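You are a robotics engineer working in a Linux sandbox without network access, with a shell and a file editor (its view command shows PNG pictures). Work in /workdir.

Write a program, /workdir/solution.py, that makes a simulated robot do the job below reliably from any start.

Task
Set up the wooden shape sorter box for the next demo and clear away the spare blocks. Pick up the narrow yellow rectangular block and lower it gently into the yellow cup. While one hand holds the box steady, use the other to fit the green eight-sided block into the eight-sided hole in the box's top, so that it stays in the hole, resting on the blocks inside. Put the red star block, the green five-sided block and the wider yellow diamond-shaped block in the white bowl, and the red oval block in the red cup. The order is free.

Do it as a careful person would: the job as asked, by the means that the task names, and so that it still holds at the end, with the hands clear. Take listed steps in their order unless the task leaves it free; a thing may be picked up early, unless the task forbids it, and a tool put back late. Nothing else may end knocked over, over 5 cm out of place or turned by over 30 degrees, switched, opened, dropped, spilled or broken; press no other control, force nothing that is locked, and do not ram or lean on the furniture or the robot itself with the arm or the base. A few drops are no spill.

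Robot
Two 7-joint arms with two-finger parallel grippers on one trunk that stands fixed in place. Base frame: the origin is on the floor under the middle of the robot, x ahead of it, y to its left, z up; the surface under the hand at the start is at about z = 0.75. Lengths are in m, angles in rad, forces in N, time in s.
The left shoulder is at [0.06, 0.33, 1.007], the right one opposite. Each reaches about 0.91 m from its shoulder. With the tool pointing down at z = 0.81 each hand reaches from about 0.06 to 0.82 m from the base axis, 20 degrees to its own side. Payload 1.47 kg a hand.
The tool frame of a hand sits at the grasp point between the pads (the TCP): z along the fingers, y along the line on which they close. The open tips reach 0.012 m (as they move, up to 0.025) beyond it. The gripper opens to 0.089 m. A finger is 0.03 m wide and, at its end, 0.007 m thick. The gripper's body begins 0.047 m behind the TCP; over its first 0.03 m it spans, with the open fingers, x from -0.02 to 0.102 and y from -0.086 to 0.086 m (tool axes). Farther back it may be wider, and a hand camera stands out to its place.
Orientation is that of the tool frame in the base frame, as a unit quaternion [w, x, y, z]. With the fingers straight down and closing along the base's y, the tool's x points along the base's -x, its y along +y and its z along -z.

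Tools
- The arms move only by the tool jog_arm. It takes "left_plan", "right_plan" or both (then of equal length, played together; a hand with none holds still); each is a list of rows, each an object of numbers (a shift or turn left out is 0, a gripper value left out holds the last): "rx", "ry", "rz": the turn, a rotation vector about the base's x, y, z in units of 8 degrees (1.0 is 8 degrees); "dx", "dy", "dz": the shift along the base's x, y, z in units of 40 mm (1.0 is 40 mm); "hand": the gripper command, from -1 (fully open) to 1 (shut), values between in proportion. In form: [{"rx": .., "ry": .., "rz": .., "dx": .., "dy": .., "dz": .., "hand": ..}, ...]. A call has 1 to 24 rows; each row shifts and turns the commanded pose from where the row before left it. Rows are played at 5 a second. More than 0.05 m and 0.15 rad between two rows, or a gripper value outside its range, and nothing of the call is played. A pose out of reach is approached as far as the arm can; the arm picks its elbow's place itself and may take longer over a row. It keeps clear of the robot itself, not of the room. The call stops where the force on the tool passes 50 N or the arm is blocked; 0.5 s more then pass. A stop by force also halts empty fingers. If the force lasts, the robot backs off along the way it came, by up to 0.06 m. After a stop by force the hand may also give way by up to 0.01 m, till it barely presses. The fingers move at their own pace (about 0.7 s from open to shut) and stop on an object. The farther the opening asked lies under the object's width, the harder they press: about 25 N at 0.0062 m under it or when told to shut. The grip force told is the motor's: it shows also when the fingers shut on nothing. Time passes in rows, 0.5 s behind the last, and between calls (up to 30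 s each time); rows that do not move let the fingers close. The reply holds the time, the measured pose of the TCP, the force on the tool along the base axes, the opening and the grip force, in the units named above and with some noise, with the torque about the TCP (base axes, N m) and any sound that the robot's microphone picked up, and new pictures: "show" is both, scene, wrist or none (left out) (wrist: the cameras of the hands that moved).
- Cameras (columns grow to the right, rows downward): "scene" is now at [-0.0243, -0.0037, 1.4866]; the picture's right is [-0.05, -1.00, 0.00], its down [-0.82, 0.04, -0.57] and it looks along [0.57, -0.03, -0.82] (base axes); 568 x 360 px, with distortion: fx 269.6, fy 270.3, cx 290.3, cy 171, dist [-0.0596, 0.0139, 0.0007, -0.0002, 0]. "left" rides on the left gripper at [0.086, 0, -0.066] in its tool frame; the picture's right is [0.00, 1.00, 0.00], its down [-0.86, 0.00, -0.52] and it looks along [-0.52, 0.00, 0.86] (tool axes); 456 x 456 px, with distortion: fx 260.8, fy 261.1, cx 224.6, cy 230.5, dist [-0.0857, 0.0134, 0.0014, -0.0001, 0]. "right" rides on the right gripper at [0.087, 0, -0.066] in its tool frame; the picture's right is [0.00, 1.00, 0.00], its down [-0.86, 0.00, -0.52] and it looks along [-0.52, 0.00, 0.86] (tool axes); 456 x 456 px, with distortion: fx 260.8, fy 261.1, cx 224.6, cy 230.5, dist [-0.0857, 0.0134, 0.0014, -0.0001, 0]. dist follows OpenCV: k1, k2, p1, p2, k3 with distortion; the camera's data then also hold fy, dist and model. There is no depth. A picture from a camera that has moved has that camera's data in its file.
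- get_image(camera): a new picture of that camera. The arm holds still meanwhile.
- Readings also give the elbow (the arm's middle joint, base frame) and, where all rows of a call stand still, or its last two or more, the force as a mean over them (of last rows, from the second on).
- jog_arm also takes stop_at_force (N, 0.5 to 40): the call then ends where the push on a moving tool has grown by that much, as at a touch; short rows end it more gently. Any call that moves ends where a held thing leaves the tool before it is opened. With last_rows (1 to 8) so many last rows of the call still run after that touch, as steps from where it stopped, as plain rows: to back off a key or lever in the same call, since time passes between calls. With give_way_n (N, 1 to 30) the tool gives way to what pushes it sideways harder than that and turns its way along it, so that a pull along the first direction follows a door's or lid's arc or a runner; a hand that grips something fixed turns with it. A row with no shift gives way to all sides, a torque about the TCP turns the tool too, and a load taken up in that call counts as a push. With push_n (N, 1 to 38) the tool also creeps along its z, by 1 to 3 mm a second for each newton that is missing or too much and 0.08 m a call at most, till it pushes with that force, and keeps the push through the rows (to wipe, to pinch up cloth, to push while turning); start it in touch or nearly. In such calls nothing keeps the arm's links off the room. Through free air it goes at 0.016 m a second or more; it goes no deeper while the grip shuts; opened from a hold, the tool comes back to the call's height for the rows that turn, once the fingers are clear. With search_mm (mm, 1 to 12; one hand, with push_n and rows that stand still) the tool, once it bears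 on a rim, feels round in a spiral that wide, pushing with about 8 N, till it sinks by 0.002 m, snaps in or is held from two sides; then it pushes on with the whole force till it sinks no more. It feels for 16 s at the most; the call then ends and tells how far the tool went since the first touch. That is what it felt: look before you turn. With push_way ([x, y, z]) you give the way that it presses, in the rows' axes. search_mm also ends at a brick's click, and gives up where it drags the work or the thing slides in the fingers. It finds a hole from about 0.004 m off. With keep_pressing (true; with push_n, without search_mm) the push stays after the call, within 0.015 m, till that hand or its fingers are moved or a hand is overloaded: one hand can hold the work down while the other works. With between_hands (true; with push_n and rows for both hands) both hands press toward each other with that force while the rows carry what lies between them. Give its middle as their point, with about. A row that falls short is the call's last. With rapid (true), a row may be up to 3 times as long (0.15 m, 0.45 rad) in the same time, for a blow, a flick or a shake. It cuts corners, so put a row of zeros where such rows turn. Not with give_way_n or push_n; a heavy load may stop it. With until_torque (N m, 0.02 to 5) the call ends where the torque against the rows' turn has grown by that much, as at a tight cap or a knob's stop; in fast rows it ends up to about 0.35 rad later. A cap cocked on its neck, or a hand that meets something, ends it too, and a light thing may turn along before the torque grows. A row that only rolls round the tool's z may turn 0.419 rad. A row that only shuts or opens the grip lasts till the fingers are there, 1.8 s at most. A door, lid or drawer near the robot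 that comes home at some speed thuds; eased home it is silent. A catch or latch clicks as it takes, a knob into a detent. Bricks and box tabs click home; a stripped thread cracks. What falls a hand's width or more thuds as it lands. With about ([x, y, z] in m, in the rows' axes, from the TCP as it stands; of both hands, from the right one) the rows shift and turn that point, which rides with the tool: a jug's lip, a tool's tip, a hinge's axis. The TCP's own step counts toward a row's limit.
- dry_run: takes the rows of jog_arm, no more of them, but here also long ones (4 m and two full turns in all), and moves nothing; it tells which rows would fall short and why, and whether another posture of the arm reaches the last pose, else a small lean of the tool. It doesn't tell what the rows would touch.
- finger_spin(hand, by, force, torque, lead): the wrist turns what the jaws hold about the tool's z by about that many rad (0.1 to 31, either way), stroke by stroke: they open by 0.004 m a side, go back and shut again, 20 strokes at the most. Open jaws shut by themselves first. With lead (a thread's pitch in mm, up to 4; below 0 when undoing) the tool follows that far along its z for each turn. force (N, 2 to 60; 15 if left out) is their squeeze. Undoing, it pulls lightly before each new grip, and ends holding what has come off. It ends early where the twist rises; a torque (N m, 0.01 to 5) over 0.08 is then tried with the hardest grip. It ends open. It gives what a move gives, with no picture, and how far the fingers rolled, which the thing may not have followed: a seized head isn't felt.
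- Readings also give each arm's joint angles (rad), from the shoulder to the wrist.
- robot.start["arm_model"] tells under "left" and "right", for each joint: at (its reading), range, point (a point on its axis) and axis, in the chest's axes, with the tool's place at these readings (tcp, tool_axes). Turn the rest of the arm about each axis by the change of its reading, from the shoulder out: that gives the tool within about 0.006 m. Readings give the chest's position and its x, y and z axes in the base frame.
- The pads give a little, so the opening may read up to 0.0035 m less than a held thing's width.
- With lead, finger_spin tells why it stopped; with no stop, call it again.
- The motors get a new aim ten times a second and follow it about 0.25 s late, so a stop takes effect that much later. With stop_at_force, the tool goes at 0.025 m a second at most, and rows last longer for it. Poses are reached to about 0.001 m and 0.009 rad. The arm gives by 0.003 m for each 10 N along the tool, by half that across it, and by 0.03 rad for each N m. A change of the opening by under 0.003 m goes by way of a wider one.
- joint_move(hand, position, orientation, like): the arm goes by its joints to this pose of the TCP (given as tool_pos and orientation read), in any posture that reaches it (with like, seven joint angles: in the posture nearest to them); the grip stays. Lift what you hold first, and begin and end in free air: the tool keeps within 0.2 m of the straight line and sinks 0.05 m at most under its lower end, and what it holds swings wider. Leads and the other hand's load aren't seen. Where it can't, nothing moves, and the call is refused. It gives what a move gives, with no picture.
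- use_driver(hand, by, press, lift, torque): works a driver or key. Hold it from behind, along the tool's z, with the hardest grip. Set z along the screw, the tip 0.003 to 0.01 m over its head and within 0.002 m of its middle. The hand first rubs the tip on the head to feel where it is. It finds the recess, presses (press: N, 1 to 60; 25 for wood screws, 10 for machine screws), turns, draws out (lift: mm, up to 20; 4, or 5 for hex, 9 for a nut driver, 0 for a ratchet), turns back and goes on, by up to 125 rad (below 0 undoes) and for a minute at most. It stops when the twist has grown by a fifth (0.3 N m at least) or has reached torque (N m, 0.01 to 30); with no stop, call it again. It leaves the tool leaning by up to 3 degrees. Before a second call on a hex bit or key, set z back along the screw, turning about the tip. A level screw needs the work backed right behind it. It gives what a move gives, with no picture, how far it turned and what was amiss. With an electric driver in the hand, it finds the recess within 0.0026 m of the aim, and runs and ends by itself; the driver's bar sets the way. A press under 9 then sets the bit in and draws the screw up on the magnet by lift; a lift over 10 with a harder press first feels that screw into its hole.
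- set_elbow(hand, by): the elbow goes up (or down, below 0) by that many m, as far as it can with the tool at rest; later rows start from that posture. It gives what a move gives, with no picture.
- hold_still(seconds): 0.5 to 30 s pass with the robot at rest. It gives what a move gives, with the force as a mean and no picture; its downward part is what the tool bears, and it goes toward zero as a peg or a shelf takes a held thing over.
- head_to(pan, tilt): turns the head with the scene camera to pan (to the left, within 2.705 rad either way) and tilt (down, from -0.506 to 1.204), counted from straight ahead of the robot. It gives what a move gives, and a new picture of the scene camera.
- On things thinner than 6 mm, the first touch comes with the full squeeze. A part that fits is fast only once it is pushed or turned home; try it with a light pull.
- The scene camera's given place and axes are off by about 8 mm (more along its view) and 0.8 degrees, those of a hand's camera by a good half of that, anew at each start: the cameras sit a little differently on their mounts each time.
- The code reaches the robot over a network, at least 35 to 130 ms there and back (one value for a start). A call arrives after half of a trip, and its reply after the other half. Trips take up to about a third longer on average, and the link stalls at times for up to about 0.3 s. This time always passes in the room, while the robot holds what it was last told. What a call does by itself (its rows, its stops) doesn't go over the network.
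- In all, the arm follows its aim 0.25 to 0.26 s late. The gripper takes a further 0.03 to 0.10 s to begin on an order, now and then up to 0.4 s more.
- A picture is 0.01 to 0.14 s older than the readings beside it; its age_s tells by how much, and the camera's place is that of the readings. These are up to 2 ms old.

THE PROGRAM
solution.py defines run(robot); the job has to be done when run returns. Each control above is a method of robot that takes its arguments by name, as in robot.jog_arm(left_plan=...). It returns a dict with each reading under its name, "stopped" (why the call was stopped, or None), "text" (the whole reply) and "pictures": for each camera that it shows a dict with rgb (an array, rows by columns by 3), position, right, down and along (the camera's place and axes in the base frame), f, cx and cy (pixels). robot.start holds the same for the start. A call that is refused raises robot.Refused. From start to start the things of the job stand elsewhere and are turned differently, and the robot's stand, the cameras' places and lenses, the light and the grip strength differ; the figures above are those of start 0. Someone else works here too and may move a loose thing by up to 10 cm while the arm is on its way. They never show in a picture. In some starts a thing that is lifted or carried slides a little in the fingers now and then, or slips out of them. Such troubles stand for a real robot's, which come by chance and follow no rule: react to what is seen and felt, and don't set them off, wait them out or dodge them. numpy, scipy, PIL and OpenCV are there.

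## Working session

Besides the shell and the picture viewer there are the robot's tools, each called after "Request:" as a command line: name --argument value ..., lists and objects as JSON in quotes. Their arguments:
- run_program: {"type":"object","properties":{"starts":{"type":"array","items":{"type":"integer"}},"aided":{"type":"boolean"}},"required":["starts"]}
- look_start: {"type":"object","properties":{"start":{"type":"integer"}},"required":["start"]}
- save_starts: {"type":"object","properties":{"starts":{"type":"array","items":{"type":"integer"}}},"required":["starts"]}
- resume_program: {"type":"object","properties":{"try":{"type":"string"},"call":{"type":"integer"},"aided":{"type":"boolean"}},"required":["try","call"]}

Start 0 reads:
time: 0.0
left_tool_pos: [0.3334, 0.6227, 1.1246]
left_orientation: [0.0, 0.0, 1.0, 0.0]
left_ft_force: [-1.8, 0.6, -0.6]
left_ft_torque: [0.01, 0.01, 0.0]
left_opening: 0.0887
left_grip_force: 0.1
left_joint angles: [-0.59, -0.25, -0.192, 1.845, -0.047, 1.543, 2.367]
left_elbow: [0.0372, 0.3255, 1.3028]
right_tool_pos: [0.3749, -0.113, 1.1103]
right_orientation: [0.0, 0.0, 1.0, 0.0]
right_ft_force: [-0.1, -0.1, -0.4]
right_ft_torque: [0.01, 0.06, -0.01]
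right_opening: 0.0888
right_grip_force: 0.1
right_joint angles: [0.946, -0.328, -0.278, 1.948, -0.089, 1.51, -2.452]
right_elbow: [0.0431, -0.375, 1.2994]
chest position: [-0.0001, -0.0, 1.007]
chest axes: [[1.0, 0.0, 0.0], [0.0, 1.0, 0.0], [0.0, 0.0, 1.0]]
head pan, tilt: [-0.049, 0.965]
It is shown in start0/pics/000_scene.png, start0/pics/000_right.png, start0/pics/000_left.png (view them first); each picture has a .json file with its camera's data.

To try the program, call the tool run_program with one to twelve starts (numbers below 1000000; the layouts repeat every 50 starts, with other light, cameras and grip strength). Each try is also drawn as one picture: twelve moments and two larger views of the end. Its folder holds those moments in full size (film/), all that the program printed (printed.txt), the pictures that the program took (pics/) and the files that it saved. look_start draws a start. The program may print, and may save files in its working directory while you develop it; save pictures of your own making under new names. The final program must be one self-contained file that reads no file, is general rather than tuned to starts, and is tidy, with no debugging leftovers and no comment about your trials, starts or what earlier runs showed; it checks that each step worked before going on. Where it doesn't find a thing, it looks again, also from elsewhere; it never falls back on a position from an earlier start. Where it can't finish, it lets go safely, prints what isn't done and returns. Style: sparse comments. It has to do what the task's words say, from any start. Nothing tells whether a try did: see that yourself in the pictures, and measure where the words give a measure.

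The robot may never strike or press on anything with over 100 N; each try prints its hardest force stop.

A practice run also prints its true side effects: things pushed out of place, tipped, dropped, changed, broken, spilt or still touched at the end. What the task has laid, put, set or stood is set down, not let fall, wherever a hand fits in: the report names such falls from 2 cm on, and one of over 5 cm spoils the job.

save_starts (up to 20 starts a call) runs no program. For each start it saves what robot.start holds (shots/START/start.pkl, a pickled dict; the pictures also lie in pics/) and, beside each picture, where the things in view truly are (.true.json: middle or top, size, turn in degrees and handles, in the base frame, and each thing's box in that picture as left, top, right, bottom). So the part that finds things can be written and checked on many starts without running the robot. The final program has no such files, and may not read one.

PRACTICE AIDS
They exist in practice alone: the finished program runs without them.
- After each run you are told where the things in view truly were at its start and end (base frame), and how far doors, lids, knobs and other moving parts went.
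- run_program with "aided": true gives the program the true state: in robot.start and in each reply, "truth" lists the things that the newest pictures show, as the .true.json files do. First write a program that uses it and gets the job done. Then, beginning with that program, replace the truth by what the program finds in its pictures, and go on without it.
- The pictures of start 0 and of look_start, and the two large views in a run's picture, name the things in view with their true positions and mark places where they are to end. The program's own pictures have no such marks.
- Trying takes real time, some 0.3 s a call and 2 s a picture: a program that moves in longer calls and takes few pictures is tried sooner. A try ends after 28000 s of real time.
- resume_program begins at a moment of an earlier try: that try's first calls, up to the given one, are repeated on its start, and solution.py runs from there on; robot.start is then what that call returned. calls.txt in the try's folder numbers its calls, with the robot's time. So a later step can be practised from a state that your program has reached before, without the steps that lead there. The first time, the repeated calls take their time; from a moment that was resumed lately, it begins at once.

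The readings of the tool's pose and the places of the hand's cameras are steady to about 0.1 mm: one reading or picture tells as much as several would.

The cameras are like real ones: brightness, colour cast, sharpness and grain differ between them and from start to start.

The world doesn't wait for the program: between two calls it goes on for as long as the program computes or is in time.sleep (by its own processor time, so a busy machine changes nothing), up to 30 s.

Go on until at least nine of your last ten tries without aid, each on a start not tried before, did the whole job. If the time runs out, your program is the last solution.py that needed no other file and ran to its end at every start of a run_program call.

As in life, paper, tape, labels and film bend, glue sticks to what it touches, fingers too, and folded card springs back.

```bash
cd /workdir; ls -laR . | head -50; cat start0/pics/*.json; nproc; free -g; python3 -c "import cv2, scipy, numpy; print(cv2.__version__, scipy.__version__, numpy.__version__)"; pip list 2>/dev/null
```

```text
.:
total 16
drwxr-xr-x  4 agent agent 4096 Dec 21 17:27 .
drwxr-xr-x 22 root  root  4096 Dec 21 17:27 ..
drwxr-xr-x  2 agent agent 4096 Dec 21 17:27 pics
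drwxr-xr-x  3 agent agent 4096 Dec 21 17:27 start0

./pics:
total 8
drwxr-xr-x 2 agent agent 4096 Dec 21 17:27 .
drwxr-xr-x 4 agent agent 4096 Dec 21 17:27 ..

./start0:
total 12
drwxr-xr-x 3 agent agent 4096 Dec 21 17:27 .
drwxr-xr-x 4 agent agent 4096 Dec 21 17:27 ..
drwxr-xr-x 2 agent agent 4096 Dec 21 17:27 pics

./start0/pics:
total 800
drwxr-xr-x 2 agent agent   4096 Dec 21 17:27 .
drwxr-xr-x 3 agent agent   4096 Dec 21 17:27 ..
-rw-r--r-- 1 agent agent    272 Jan  1  1970 000_left.json
-rw-r--r-- 1 agent agent 235192 Jan  1  1970 000_left.png
-rw-r--r-- 1 agent agent    273 Jan  1  1970 000_right.json
-rw-r--r-- 1 agent agent 275101 Jan  1  1970 000_right.png
-rw-r--r-- 1 agent agent    280 Jan  1  1970 000_scene.json
-rw-r--r-- 1 agent agent 279512 Jan  1  1970 000_scene.png
{"position": [0.248, 0.6223, 1.1908], "right": [-0.0008, 1.0, 0.001], "down": [0.8562, 0.0002, 0.5167], "along": [0.5167, 0.0013, -0.8562], "f": 260.8, "cx": 224.6, "cy": 230.5, "fy": 261.1, "dist": [-0.0857, 0.0134, 0.0014, -0.0001, 0], "model": "radial", "age_s": 0.026}{"position": [0.2888, -0.1138, 1.1762], "right": [-0.0009, 1.0, 0.0016], "down": [0.8562, -0.0, 0.5167], "along": [0.5167, 0.0018, -0.8562], "f": 260.8, "cx": 224.6, "cy": 230.5, "fy": 261.1, "dist": [-0.0857, 0.0134, 0.0014, -0.0001, 0], "model": "radial", "age_s": 0.039}{"position": [-0.0243, -0.0037, 1.4866], "right": [-0.0481, -0.9988, 0.0], "down": [-0.8209, 0.0395, -0.5697], "along": [0.5691, -0.0274, -0.8218], "f": 269.6, "cx": 290.3, "cy": 171.0, "fy": 270.3, "dist": [-0.0596, 0.0139, 0.0007, -0.0002, 0], "model": "radial", "age_s": 0.018}2
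               total        used        free      shared  buff/cache   available
Mem:               3           0           3           0           0           3
Swap:              0           0           0
4.12.0 1.16.1 2.3.5
```

View /workdir/start0/pics/000_scene.png

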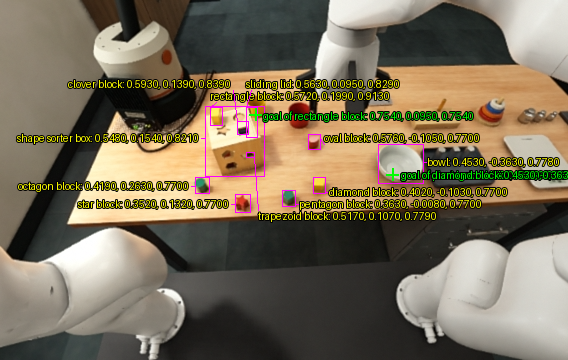

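View /workdir/start0/pics/000_right.png

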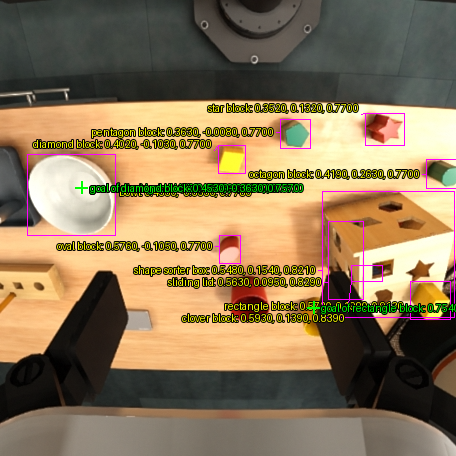

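View /workdir/start0/pics/000_left.png

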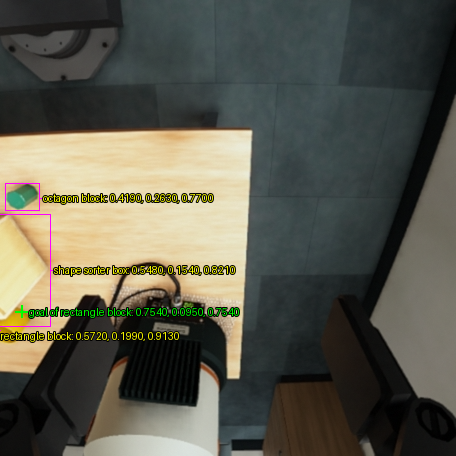

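Request:
save_starts --starts '[0,1,2,3,4,5,6,7,8,9,10,11,12,13,14,15,16,17,18,19]'

```text
shots/0: start.pkl, pics/000_scene.true.json, pics/000_right.true.json, pics/000_left.true.json
shots/1: start.pkl, pics/000_scene.true.json, pics/000_right.true.json, pics/000_left.true.json
shots/2: start.pkl, pics/000_scene.true.json, pics/000_right.true.json, pics/000_left.true.json
shots/3: start.pkl, pics/000_scene.true.json, pics/000_right.true.json, pics/000_left.true.json
shots/4: start.pkl, pics/000_scene.true.json, pics/000_right.true.json, pics/000_left.true.json
shots/5: start.pkl, pics/000_scene.true.json, pics/000_right.true.json, pics/000_left.true.json
shots/6: start.pkl, pics/000_scene.true.json, pics/000_right.true.json, pics/000_left.true.json
shots/7: start.pkl, pics/000_scene.true.json, pics/000_right.true.json, pics/000_left.true.json
shots/8: start.pkl, pics/000_scene.true.json, pics/000_right.true.json, pics/000_left.true.json
shots/9: start.pkl, pics/000_scene.true.json, pics/000_right.true.json, pics/000_left.true.json
shots/10: start.pkl, pics/000_scene.true.json, pics/000_right.true.json, pics/000_left.true.json
shots/11: start.pkl, pics/000_scene.true.json, pics/000_right.true.json, pics/000_left.true.json
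shots/12: start.pkl, pics/000_scene.true.json, pics/000_right.true.json, pics/000_left.true.json
shots/13: start.pkl, pics/000_scene.true.json, pics/000_right.true.json, pics/000_left.true.json
shots/14: start.pkl, pics/000_scene.true.json, pics/000_right.true.json, pics/000_left.true.json
shots/15: start.pkl, pics/000_scene.true.json, pics/000_right.true.json, pics/000_left.true.json
shots/16: start.pkl, pics/000_scene.true.json, pics/000_right.true.json, pics/000_left.true.json
shots/17: start.pkl, pics/000_scene.true.json, pics/000_right.true.json, pics/000_left.true.json
shots/18: start.pkl, pics/000_scene.true.json, pics/000_right.true.json, pics/000_left.true.json
shots/19: start.pkl, pics/000_scene.true.json, pics/000_right.true.json, pics/000_left.true.json
```

```bash
cd /workdir; ls shots/0 shots/0/pics; cat shots/0/pics/000_scene.true.json; echo; python3 -c "
import pickle
d=pickle.load(open('shots/0/start.pkl','rb'))
for k,v in d.items():
    if k=='pictures':
        for c,p in v.items(): print(c,{a:(b if a!='rgb' else b.shape) for a,b in p.items()})
    else: print(k,':',v)
"
```

```text
shots/0:
pics
start.pkl

shots/0/pics:
000_left.json
000_left.png
000_left.true.json
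000_right.json
000_right.png
000_right.true.json
000_scene.json
000_scene.png
000_scene.true.json
{"time_s": 0.0, "things": [{"name": "rectangle block", "centre": [0.572, 0.199, 0.913], "size": [0.024, 0.038, 0.04], "yaw": 89.0, "tilt": 0, "foot_top_z": [0.893, 0.933], "box": [210, 107, 222, 125]}, {"name": "cup yellow", "top": [0.754, 0.095, 0.754], "size": [0.043, 0.043], "yaw": 77.0}, {"name": "shape sorter box", "centre": [0.548, 0.154, 0.821], "size": [0.142, 0.14, 0.143], "yaw": 105.0, "tilt": 0, "foot_top_z": [0.75, 0.893], "box": [205, 106, 264, 176]}, {"name": "octagon block", "centre": [0.419, 0.263, 0.77], "size": [0.033, 0.033, 0.04], "yaw": -121.0, "tilt": 0, "foot_top_z": [0.75, 0.79], "box": [195, 177, 209, 193]}, {"name": "octagon hole", "top": [0.586, 0.135, 0.886], "size": [0.036, 0.036], "yaw": 105.0}, {"name": "star block", "centre": [0.352, 0.132, 0.77], "size": [0.041, 0.039, 0.04], "yaw": -105.0, "tilt": 0, "foot_top_z": [0.75, 0.79], "box": [235, 194, 250, 212]}, {"name": "bowl", "top": [0.453, -0.363, 0.757], "size": [0.057, 0.057], "yaw": 168.0}, {"name": "pentagon block", "centre": [0.363, -0.008, 0.77], "size": [0.037, 0.035, 0.04], "yaw": -133.0, "tilt": 0, "foot_top_z": [0.75, 0.79], "box": [282, 190, 295, 206]}, {"name": "diamond block", "centre": [0.402, -0.103, 0.77], "size": [0.049, 0.04, 0.04], "yaw": -57.0, "tilt": 0, "foot_top_z": [0.75, 0.79], "box": [313, 177, 325, 193]}, {"name": "oval block", "centre": [0.576, -0.105, 0.77], "size": [0.031, 0.045, 0.04], "yaw": -136.0, "tilt": 0, "foot_top_z": [0.75, 0.79], "box": [308, 134, 320, 149]}, {"name": "sliding lid", "centre": [0.563, 0.095, 0.829], "handles": [[0.568, 0.094, 0.866]], "moves": "slides", "axis": [0.0, 0.0, 1.0], "now": -0.0, "shut_open": [0.0, 0.12], "box": [246, 107, 257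, 137]}, {"name": "trapezoid block", "centre": [0.517, 0.107, 0.779], "size": [0.03, 0.04, 0.04], "yaw": -75.0, "tilt": 0, "foot_top_z": [0.759, 0.799], "box": [246, 152, 254, 157]}, {"name": "bowl", "centre": [0.453, -0.363, 0.778], "size": [0.14, 0.136, 0.056], "yaw": 168.0, "tilt": 0, "foot_top_z": [0.75, 0.806], "box": [378, 144, 423, 183]}, {"name": "clover block", "centre": [0.593, 0.139, 0.839], "size": [0.036, 0.036, 0.04], "yaw": -165.0, "tilt": 90, "foot_top_z": [0.821, 0.857], "box": [237, 121, 248, 134]}]}
stopped : None
text : time: 0.0
left_tool_pos: [0.3334, 0.6227, 1.1246]
left_orientation: [0.0, 0.0, 1.0, 0.0]
left_ft_force: [-1.8, 0.6, -0.6]
left_ft_torque: [0.01, 0.01, 0.0]
left_opening: 0.0887
left_grip_force: 0.1
left_joint angles: [-0.59, -0.25, -0.192, 1.845, -0.047, 1.543, 2.367]
left_elbow: [0.0372, 0.3255, 1.3028]
right_tool_pos: [0.3749, -0.113, 1.1103]
right_orientation: [0.0, 0.0, 1.0, 0.0]
right_ft_force: [-0.1, -0.1, -0.4]
right_ft_torque: [0.01, 0.06, -0.01]
right_opening: 0.0888
right_grip_force: 0.1
right_joint angles: [0.946, -0.328, -0.278, 1.948, -0.089, 1.51, -2.452]
right_elbow: [0.0431, -0.375, 1.2994]
chest position: [-0.0001, -0.0, 1.007]
chest axes: [[1.0, 0.0, 0.0], [0.0, 1.0, 0.0], [0.0, 0.0, 1.0]]
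head pan, tilt: [-0.049, 0.965]
time : 0.0
left_tool_pos : [0.3334, 0.6227, 1.1246]
left_orientation : [0.0, 0.0, 1.0, 0.0]
left_ft_force : [-1.8, 0.6, -0.6]
left_ft_torque : [0.01, 0.01, 0.0]
left_opening : 0.0887
left_grip_force : 0.1
left_joint angles : [-0.59, -0.25, -0.192, 1.845, -0.047, 1.543, 2.367]
left_elbow : [0.0372, 0.3255, 1.3028]
right_tool_pos : [0.3749, -0.113, 1.1103]
right_orientation : [0.0, 0.0, 1.0, 0.0]
right_ft_force : [-0.1, -0.1, -0.4]
right_ft_torque : [0.01, 0.06, -0.01]
right_opening : 0.0888
right_grip_force : 0.1
right_joint angles : [0.946, -0.328, -0.278, 1.948, -0.089, 1.51, -2.452]
right_elbow : [0.0431, -0.375, 1.2994]
chest position : [-0.0001, -0.0, 1.007]
chest axes : [[1.0, 0.0, 0.0], [0.0, 1.0, 0.0], [0.0, 0.0, 1.0]]
head pan, tilt : [-0.049, 0.965]
scene {'position': array([-0.0243, -0.0037,  1.4866]), 'right': array([-0.0481, -0.9988,  0.    ]), 'down': array([-0.8209,  0.0395, -0.5697]), 'along': array([ 0.5691, -0.0274, -0.8218]), 'f': 269.6, 'cx': 290.3, 'cy': 171.0, 'fy': 270.3, 'dist': array([-0.0596,  0.0139,  0.0007, -0.0002,  0.    ]), 'model': 'radial', 'age_s': 0.018, 'rgb': (360, 568, 3)}
right {'position': array([ 0.2888, -0.1138,  1.1762]), 'right': array([-9.0e-04,  1.0e+00,  1.6e-03]), 'down': array([ 0.8562, -0.    ,  0.5167]), 'along': array([ 0.5167,  0.0018, -0.8562]), 'f': 260.8, 'cx': 224.6, 'cy': 230.5, 'fy': 261.1, 'dist': array([-0.0857,  0.0134,  0.0014, -0.0001,  0.    ]), 'model': 'radial', 'age_s': 0.039, 'rgb': (456, 456, 3)}
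left {'position': array([0.248 , 0.6223, 1.1908]), 'right': array([-8.e-04,  1.e+00,  1.e-03]), 'down': array([8.562e-01, 2.000e-04, 5.167e-01]), 'along': array([ 0.5167,  0.0013, -0.8562]), 'f': 260.8, 'cx': 224.6, 'cy': 230.5, 'fy': 261.1, 'dist': array([-0.0857,  0.0134,  0.0014, -0.0001,  0.    ]), 'model': 'radial', 'age_s': 0.026, 'rgb': (456, 456, 3)}
arm_model : {'left': {'at': [-0.59044, -0.24993, -0.19216, 1.84394, -0.04695, 1.54322, 2.36614], 'range': [[-3.05433, 3.05433], [-2.02458, 2.05949], [-3.05433, 3.05433], [-0.05236, 3.15905], [-3.05433, 3.05433], [-1.65806, 3.10669], [-3.05433, 3.05433]], 'point': [[0.06, 0.33, 0.0], [0.06, 0.33, 0.0], [-0.0002, 0.2897, 0.2839], [0.0357, 0.3258, 0.2966], [0.2792, 0.5695, 0.3646], [0.2792, 0.5695, 0.3646], [0.3334, 0.6227, 0.2675]], 'axis': [[0.0, 0.0, -1.0], [-0.5567, 0.8307, 0.0], [0.2055, 0.1377, -0.9689], [-0.7001, 0.7124, -0.0472], [-0.7139, -0.6997, 0.0276], [-0.7, 0.7142, -0.0003], [-0.0001, 0.0003, 1.0]], 'slides': [False, False, False, False, False, False, False], 'tcp': [0.3335, 0.6227, 0.1177], 'tool_axes': [[-1.0, 0.0001, -0.0001], [0.0001, 1.0, -0.0003], [0.0001, -0.0003, -1.0]]}, 'right': {'at': [0.94614, -0.32777, -0.27681, 1.94796, -0.08831, 1.50988, -2.45271], 'range': [[-3.05433, 3.05433], [-2.02458, 2.05949], [-3.05433, 3.05433], [-0.05236, 3.15905], [-3.05433, 3.05433], [-1.65806, 3.10669], [-3.05433, 3.05433]], 'point': [[0.06, -0.33, 0.0], [0.06, -0.33, 0.0], [0.0049, -0.4065, 0.2774], [0.0444, -0.3761, 0.2937], [0.3163, -0.1611, 0.3499], [0.3163, -0.1611, 0.3499], [0.375, -0.1128, 0.2529]], 'axis': [[0.0, 0.0, 1.0], [-0.8112, 0.5848, 0.0], [-0.1882, -0.2611, 0.9468], [-0.629, 0.7724, 0.0879], [0.7706, 0.6345, -0.0609], [-0.6356, 0.772, 0.0], [0.0001, 0.0, -1.0]], 'slides': [False, False, False, False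, False, False, False], 'tcp': [0.375, -0.1128, 0.1031], 'tool_axes': [[-1.0, 0.0, -0.0001], [0.0, 1.0, 0.0], [0.0001, 0.0, -1.0]]}}
```

Request:
save_starts --starts '[20,21,22,23,24,25,26,27,28,29,30,31,32,33,34,35,36,37,38,39]'

```text
shots/20: start.pkl, pics/000_scene.true.json, pics/000_right.true.json, pics/000_left.true.json
shots/21: start.pkl, pics/000_scene.true.json, pics/000_right.true.json, pics/000_left.true.json
shots/22: start.pkl, pics/000_scene.true.json, pics/000_right.true.json, pics/000_left.true.json
shots/23: start.pkl, pics/000_scene.true.json, pics/000_right.true.json, pics/000_left.true.json
shots/24: start.pkl, pics/000_scene.true.json, pics/000_right.true.json, pics/000_left.true.json
shots/25: start.pkl, pics/000_scene.true.json, pics/000_right.true.json, pics/000_left.true.json
shots/26: start.pkl, pics/000_scene.true.json, pics/000_right.true.json, pics/000_left.true.json
shots/27: start.pkl, pics/000_scene.true.json, pics/000_right.true.json, pics/000_left.true.json
shots/28: start.pkl, pics/000_scene.true.json, pics/000_right.true.json, pics/000_left.true.json
shots/29: start.pkl, pics/000_scene.true.json, pics/000_right.true.json, pics/000_left.true.json
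shots/30: start.pkl, pics/000_scene.true.json, pics/000_right.true.json, pics/000_left.true.json
shots/31: start.pkl, pics/000_scene.true.json, pics/000_right.true.json, pics/000_left.true.json
shots/32: start.pkl, pics/000_scene.true.json, pics/000_right.true.json, pics/000_left.true.json
shots/33: start.pkl, pics/000_scene.true.json, pics/000_right.true.json, pics/000_left.true.json
shots/34: start.pkl, pics/000_scene.true.json, pics/000_right.true.json, pics/000_left.true.json
shots/35: start.pkl, pics/000_scene.true.json, pics/000_right.true.json, pics/000_left.true.json
shots/36: start.pkl, pics/000_scene.true.json, pics/000_right.true.json, pics/000_left.true.json
shots/37: start.pkl, pics/000_scene.true.json, pics/000_right.true.json, pics/000_left.true.json
shots/38: start.pkl, pics/000_scene.true.json, pics/000_right.true.json, pics/000_left.true.json
shots/39: start.pkl, pics/000_scene.true.json, pics/000_right.true.json, pics/000_left.true.json
```

```bash
cd /workdir; mkdir -p dev; cat > dev/mont.py <<'E'
import pickle,sys,cv2,numpy as np
def load(s): return pickle.load(open(f'/workdir/shots/{s}/start.pkl','rb'))
if __name__=='__main__':
    for k in range(0,40,8):
        ims=[]
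        for s in range(k,k+8):
            im=load(s)['pictures']['scene']['rgb'].copy()
            im=cv2.resize(im[30:270,60:520],None,fx=2,fy=2,interpolation=cv2.INTER_CUBIC)
            cv2.putText(im,str(s),(5,25),0,1,(255,0,255),2); ims.append(im)
        M=np.vstack([np.hstack(ims[i:i+2]) for i in range(0,8,2)])
        cv2.imwrite(f'/workdir/dev/m{k}.png',M[...,::-1])
E
python3 dev/mont.py
python3 - <<'E'
import json,pickle
for s in range(40):
    T={}
    for c in ['scene','left','right']:
        for t in json.load(open(f'/workdir/shots/{s}/pics/000_{c}.true.json'))['things']:
            T[t['name']+('_top' if 'top' in t else '')]=t
    d=pickle.load(open(f'/workdir/shots/{s}/start.pkl','rb'))
    print(s,d['left_tool_pos'],d['right_tool_pos'],d['head pan, tilt'],d['chest position'])
    if s<6:
        for n,t in sorted(T.items()): print('   ',n,t.get('centre',t.get('top')),t.get('size'),t.get('yaw'),t.get('tilt'))
E
```

```text
0 [0.3334, 0.6227, 1.1246] [0.3749, -0.113, 1.1103] [-0.049, 0.965] [-0.0001, -0.0, 1.007]
    bowl [0.453, -0.363, 0.778] [0.14, 0.136, 0.056] 168.0 0
    bowl_top [0.453, -0.363, 0.757] [0.057, 0.057] 168.0 None
    clover block [0.593, 0.139, 0.839] [0.036, 0.036, 0.04] -165.0 90
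    cup yellow_top [0.754, 0.095, 0.754] [0.043, 0.043] 77.0 None
    diamond block [0.402, -0.103, 0.77] [0.049, 0.04, 0.04] -57.0 0
    octagon block [0.419, 0.263, 0.77] [0.033, 0.033, 0.04] -121.0 0
    octagon hole_top [0.586, 0.135, 0.886] [0.036, 0.036] 105.0 None
    oval block [0.576, -0.105, 0.77] [0.031, 0.045, 0.04] -136.0 0
    pentagon block [0.363, -0.008, 0.77] [0.037, 0.035, 0.04] -133.0 0
    rectangle block [0.572, 0.199, 0.913] [0.024, 0.038, 0.04] 89.0 0
    shape sorter box [0.548, 0.154, 0.821] [0.142, 0.14, 0.143] 105.0 0
    sliding lid [0.563, 0.095, 0.829] None None None
    star block [0.352, 0.132, 0.77] [0.041, 0.039, 0.04] -105.0 0
    trapezoid block [0.517, 0.107, 0.779] [0.03, 0.04, 0.04] -75.0 0
1 [0.3626, 0.148, 1.1537] [0.3401, -0.1939, 1.1388] [-0.194, 1.068] [0.0001, -0.0001, 1.0071]
    bowl [0.397, -0.397, 0.778] [0.14, 0.136, 0.056] 92.0 0
    bowl_top [0.397, -0.397, 0.757] [0.057, 0.057] 92.0 None
    clover block [0.559, 0.005, 0.839] [0.036, 0.036, 0.04] 163.0 90
    cup red_top [0.439, -0.123, 0.754] [0.05, 0.05] -102.0 None
    cup yellow_top [0.684, -0.046, 0.754] [0.043, 0.043] -122.0 None
    diamond block [0.527, -0.169, 0.77] [0.049, 0.04, 0.04] 162.0 0
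    nesting cup [0.439, -0.123, 0.781] [0.08, 0.078, 0.062] -102.0 0
    octagon block [0.348, 0.236, 0.77] [0.033, 0.033, 0.04] 126.0 0
    octagon hole_top [0.55, 0.006, 0.886] [0.036, 0.036] 73.0 None
    pentagon block [0.561, -0.344, 0.77] [0.037, 0.035, 0.04] 81.0 0
    rectangle block [0.572, 0.067, 0.913] [0.024, 0.038, 0.04] 58.0 0
    shape sorter box [0.528, 0.042, 0.821] [0.142, 0.14, 0.143] 73.0 0
    sliding lid [0.51, -0.016, 0.829] None None None
    star block [0.35, 0.112, 0.77] [0.041, 0.039, 0.04] 116.0 0
    trapezoid block [0.477, 0.018, 0.779] [0.03, 0.04, 0.04] -107.0 0
    triangle block [0.498, 0.088, 0.779] [0.04, 0.037, 0.04] 107.0 0
2 [0.3547, 0.6012, 1.1393] [0.3724, -0.1216, 1.1357] [0.009, 0.97] [0.0001, 0.0001, 1.0071]
    bowl [0.433, -0.37, 0.778] [0.14, 0.136, 0.056] -12.0 0
    bowl_top [0.433, -0.37, 0.757] [0.057, 0.057] -12.0 None
    cup red_top [0.665, -0.324, 0.754] [0.05, 0.05] -15.0 None
    cup yellow_top [0.743, 0.013, 0.754] [0.043, 0.043] 173.0 None
    diamond block [0.341, -0.149, 0.77] [0.049, 0.04, 0.04] 39.0 0
    octagon block [0.395, 0.308, 0.77] [0.033, 0.033, 0.04] -111.0 0
    octagon hole_top [0.76, 0.184, 0.886] [0.036, 0.036] 126.0 None
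    oval block [0.475, 0.192, 0.77] [0.031, 0.045, 0.04] -66.0 0
    pentagon block [0.575, -0.359, 0.77] [0.037, 0.035, 0.04] 167.0 0
    rectangle block [0.725, 0.238, 0.913] [0.024, 0.038, 0.04] 110.0 0
    shape sorter box [0.718, 0.188, 0.821] [0.142, 0.14, 0.143] 126.0 0
    star block [0.457, 0.009, 0.77] [0.041, 0.039, 0.04] 105.0 0
3 [0.405, 0.5333, 1.1047] [0.3679, -0.2802, 1.1101] [-0.298, 0.878] [-0.0, 0.0001, 1.007]
    bowl [0.457, -0.383, 0.778] [0.14, 0.136, 0.056] 48.0 0
    bowl_top [0.457, -0.383, 0.757] [0.057, 0.057] 48.0 None
    controller turret [0.784, 0.442, 0.944] None None None
    cup yellow_top [0.697, -0.287, 0.754] [0.043, 0.043] -140.0 None
    diamond block [0.328, -0.226, 0.77] [0.049, 0.04, 0.04] -149.0 0
    nesting cup [0.625, -0.425, 0.781] [0.08, 0.078, 0.062] -162.0 0
    network plug [0.622, 0.447, 0.776] [0.013, 0.01, 0.039] -100.0 90
    octagon block [0.294, 0.121, 0.77] [0.033, 0.033, 0.04] 88.0 0
    octagon hole_top [0.721, 0.112, 0.886] [0.036, 0.036] 137.0 None
    oval block [0.524, -0.059, 0.77] [0.031, 0.045, 0.04] 79.0 0
    pentagon block [0.385, -0.141, 0.77] [0.037, 0.035, 0.04] -80.0 0
    rectangle block [0.676, 0.159, 0.913] [0.024, 0.038, 0.04] 121.0 0
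    round power plug [0.618, 0.471, 0.771] [0.024, 0.024, 0.055] -100.0 90
    shape sorter box [0.679, 0.108, 0.821] [0.142, 0.14, 0.143] 137.0 0
    star block [0.646, -0.184, 0.77] [0.041, 0.039, 0.04] 91.0 0
4 [0.3649, 0.1423, 1.1938] [0.3712, -0.1249, 1.1862] [-0.003, 0.932] [-0.0, 0.0001, 1.0071]
    bowl_top [0.481, -0.334, 0.757] [0.057, 0.057] -170.0 None
    clover block [0.565, 0.183, 0.839] [0.036, 0.036, 0.04] -92.0 90
    cup red_top [0.626, -0.264, 0.754] [0.05, 0.05] 1.0 None
    cup yellow_top [0.68, -0.013, 0.754] [0.043, 0.043] 41.0 None
    diamond block [0.327, 0.031, 0.77] [0.049, 0.04, 0.04] 83.0 0
    hexagon block [0.565, 0.183, 0.805] [0.038, 0.033, 0.04] 178.0 90
    octagon block [0.656, 0.242, 0.77] [0.033, 0.033, 0.04] 8.0 0
    octagon hole_top [0.566, 0.174, 0.886] [0.036, 0.036] 178.0 None
    oval block [0.427, -0.115, 0.77] [0.031, 0.045, 0.04] 126.0 0
    pentagon block [0.563, -0.135, 0.77] [0.037, 0.035, 0.04] 101.0 0
    rectangle block [0.502, 0.181, 0.913] [0.024, 0.038, 0.04] 162.0 0
    shape sorter box [0.537, 0.144, 0.821] [0.142, 0.14, 0.143] 178.0 0
    sliding lid [0.598, 0.141, 0.829] None None None
    star block [0.415, 0.119, 0.77] [0.041, 0.039, 0.04] 121.0 0
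5 [0.3599, 0.1544, 1.2021] [0.3448, -0.1851, 1.1241] [-0.182, 0.855] [0.0001, -0.0, 1.0069]
    bowl [0.395, -0.338, 0.778] [0.14, 0.136, 0.056] 172.0 0
    bowl_top [0.395, -0.338, 0.757] [0.057, 0.057] 172.0 None
    clover block [0.548, 0.25, 0.839] [0.036, 0.036, 0.04] -77.0 90
    cup red_top [0.733, -0.221, 0.754] [0.05, 0.05] 159.0 None
    cup yellow_top [0.695, 0.039, 0.754] [0.043, 0.043] 64.0 None
    diamond block [0.507, -0.02, 0.77] [0.049, 0.04, 0.04] 170.0 0
    octagon block [0.403, 0.139, 0.77] [0.033, 0.033, 0.04] 90.0 0
    octagon hole_top [0.551, 0.242, 0.886] [0.036, 0.036] -167.0 None
    oval block [0.444, -0.211, 0.77] [0.031, 0.045, 0.04] -155.0 0
    pentagon block [0.442, -0.128, 0.77] [0.037, 0.035, 0.04] -68.0 0
    rectangle block [0.487, 0.231, 0.913] [0.024, 0.038, 0.04] 177.0 0
    shape sorter box [0.531, 0.205, 0.821] [0.142, 0.14, 0.143] -167.0 0
    sliding lid [0.591, 0.218, 0.829] None None None
    star block [0.421, -0.049, 0.77] [0.041, 0.039, 0.04] 147.0 0
    triangle block [0.506, 0.156, 0.779] [0.04, 0.037, 0.04] -133.0 0
6 [0.3749, 0.1131, 1.1547] [0.3329, -0.206, 1.1178] [-0.335, 0.941] [0.0, 0.0001, 1.0069]
7 [0.3551, 0.1654, 1.2052] [0.3663, -0.1383, 1.1622] [-0.185, 0.813] [-0.0001, 0.0, 1.0069]
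8 [0.3369, 0.1991, 1.1732] [0.3573, -0.1604, 1.1681] [0.124, 0.812] [0.0, 0.0001, 1.007]
9 [0.3819, 0.0869, 1.1802] [0.3456, -0.184, 1.1278] [-0.386, 0.848] [0.0, 0.0001, 1.0068]
10 [0.3325, 0.6237, 1.1434] [0.3804, -0.0923, 1.115] [0.192, 0.876] [-0.0002, 0.0001, 1.007]
11 [0.377, 0.1056, 1.1092] [0.3312, -0.2092, 1.1642] [0.086, 1.073] [0.0, -0.0001, 1.0069]
12 [0.3583, 0.5975, 1.1057] [0.3447, -0.1855, 1.1675] [0.154, 0.979] [0.0001, 0.0002, 1.0073]
13 [0.3793, 0.097, 1.1416] [0.3155, -0.232, 1.146] [-0.148, 1.033] [-0.0001, -0.0001, 1.0071]
14 [0.3722, 0.5808, 1.084] [0.355, -0.1654, 1.1782] [-0.415, 1.03] [-0.0001, -0.0002, 1.0071]
15 [0.4719, 0.6413, 1.1693] [0.3446, -0.1856, 1.1598] [-0.195, 1.005] [0.0002, -0.0, 1.0069]
16 [0.3706, 0.1266, 1.1698] [0.3612, -0.1506, 1.1476] [-0.225, 0.984] [0.0, 0.0001, 1.0069]
17 [0.3631, 0.1463, 1.2077] [0.3445, -0.1856, 1.1191] [-0.049, 0.984] [0.0002, -0.0, 1.0069]
18 [0.3651, 0.1417, 1.1044] [0.3368, -0.1999, 1.1872] [-0.014, 0.906] [-0.0001, -0.0, 1.007]
19 [0.4187, 0.1979, 1.1408] [0.3651, -0.1416, 1.208] [-0.199, 0.871] [-0.0, -0.0001, 1.007]
20 [0.5221, 0.0718, 1.1324] [0.3114, -0.2377, 1.1564] [-0.442, 1.016] [0.0, 0.0001, 1.007]
21 [0.3575, 0.1596, 1.1777] [0.436, -0.2264, 1.1828] [-0.192, 0.997] [-0.0, -0.0001, 1.0068]
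22 [0.3817, 0.0881, 1.1212] [0.3361, -0.2007, 1.201] [-0.065, 0.988] [-0.0002, -0.0001, 1.0071]
23 [0.3509, 0.6054, 1.1298] [0.3651, -0.1413, 1.1847] [-0.227, 1.021] [0.0, -0.0, 1.0069]
24 [0.3708, 0.126, 1.1889] [0.3433, -0.1879, 1.1444] [-0.274, 0.897] [-0.0002, -0.0, 1.0069]
25 [0.3749, 0.1127, 1.1697] [0.3704, -0.2774, 1.1174] [-0.021, 0.808] [-0.0, 0.0001, 1.007]
26 [0.3715, 0.1235, 1.2073] [0.3531, -0.1693, 1.1104] [0.005, 0.918] [-0.0001, 0.0, 1.007]
27 [0.3659, 0.1391, 1.1174] [0.3386, -0.1965, 1.1331] [0.024, 0.972] [0.0001, 0.0001, 1.0069]
28 [0.3804, 0.0935, 1.1703] [0.3276, -0.2145, 1.1971] [-0.124, 0.796] [0.0001, -0.0001, 1.0071]
29 [0.3732, 0.1187, 1.2108] [0.3648, -0.142, 1.1175] [-0.051, 0.939] [0.0002, 0.0002, 1.007]
30 [0.3747, 0.114, 1.1638] [0.3309, -0.2091, 1.1742] [0.019, 0.935] [-0.0001, -0.0, 1.007]
31 [0.3627, 0.1473, 1.1722] [0.3636, -0.1456, 1.2062] [-0.349, 0.876] [-0.0001, -0.0001, 1.007]
32 [0.4145, 0.2064, 1.1214] [0.3665, -0.138, 1.2074] [0.11, 0.988] [0.0, -0.0001, 1.0069]
33 [0.368, 0.1341, 1.1836] [0.3603, -0.1537, 1.156] [-0.035, 0.833] [-0.0001, 0.0002, 1.007]
34 [0.3881, 0.5601, 1.137] [0.3477, -0.1802, 1.1081] [0.054, 0.824] [0.0, 0.0001, 1.0071]
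35 [0.3605, 0.1529, 1.1638] [0.3459, -0.1834, 1.1635] [-0.162, 0.852] [-0.0, -0.0, 1.0072]
36 [0.3752, 0.1122, 1.1955] [0.3313, -0.2089, 1.1366] [-0.201, 0.997] [-0.0001, 0.0, 1.007]
37 [0.3845, 0.0739, 1.1921] [0.3128, -0.2358, 1.1983] [-0.056, 0.958] [-0.0001, 0.0, 1.0071]
38 [0.3715, 0.124, 1.1873] [0.3571, -0.1605, 1.157] [0.019, 0.918] [0.0, 0.0001, 1.007]
39 [0.3681, 0.1334, 1.1803] [0.3397, -0.1947, 1.1099] [0.113, 0.902] [-0.0001, -0.0002, 1.0071]
```

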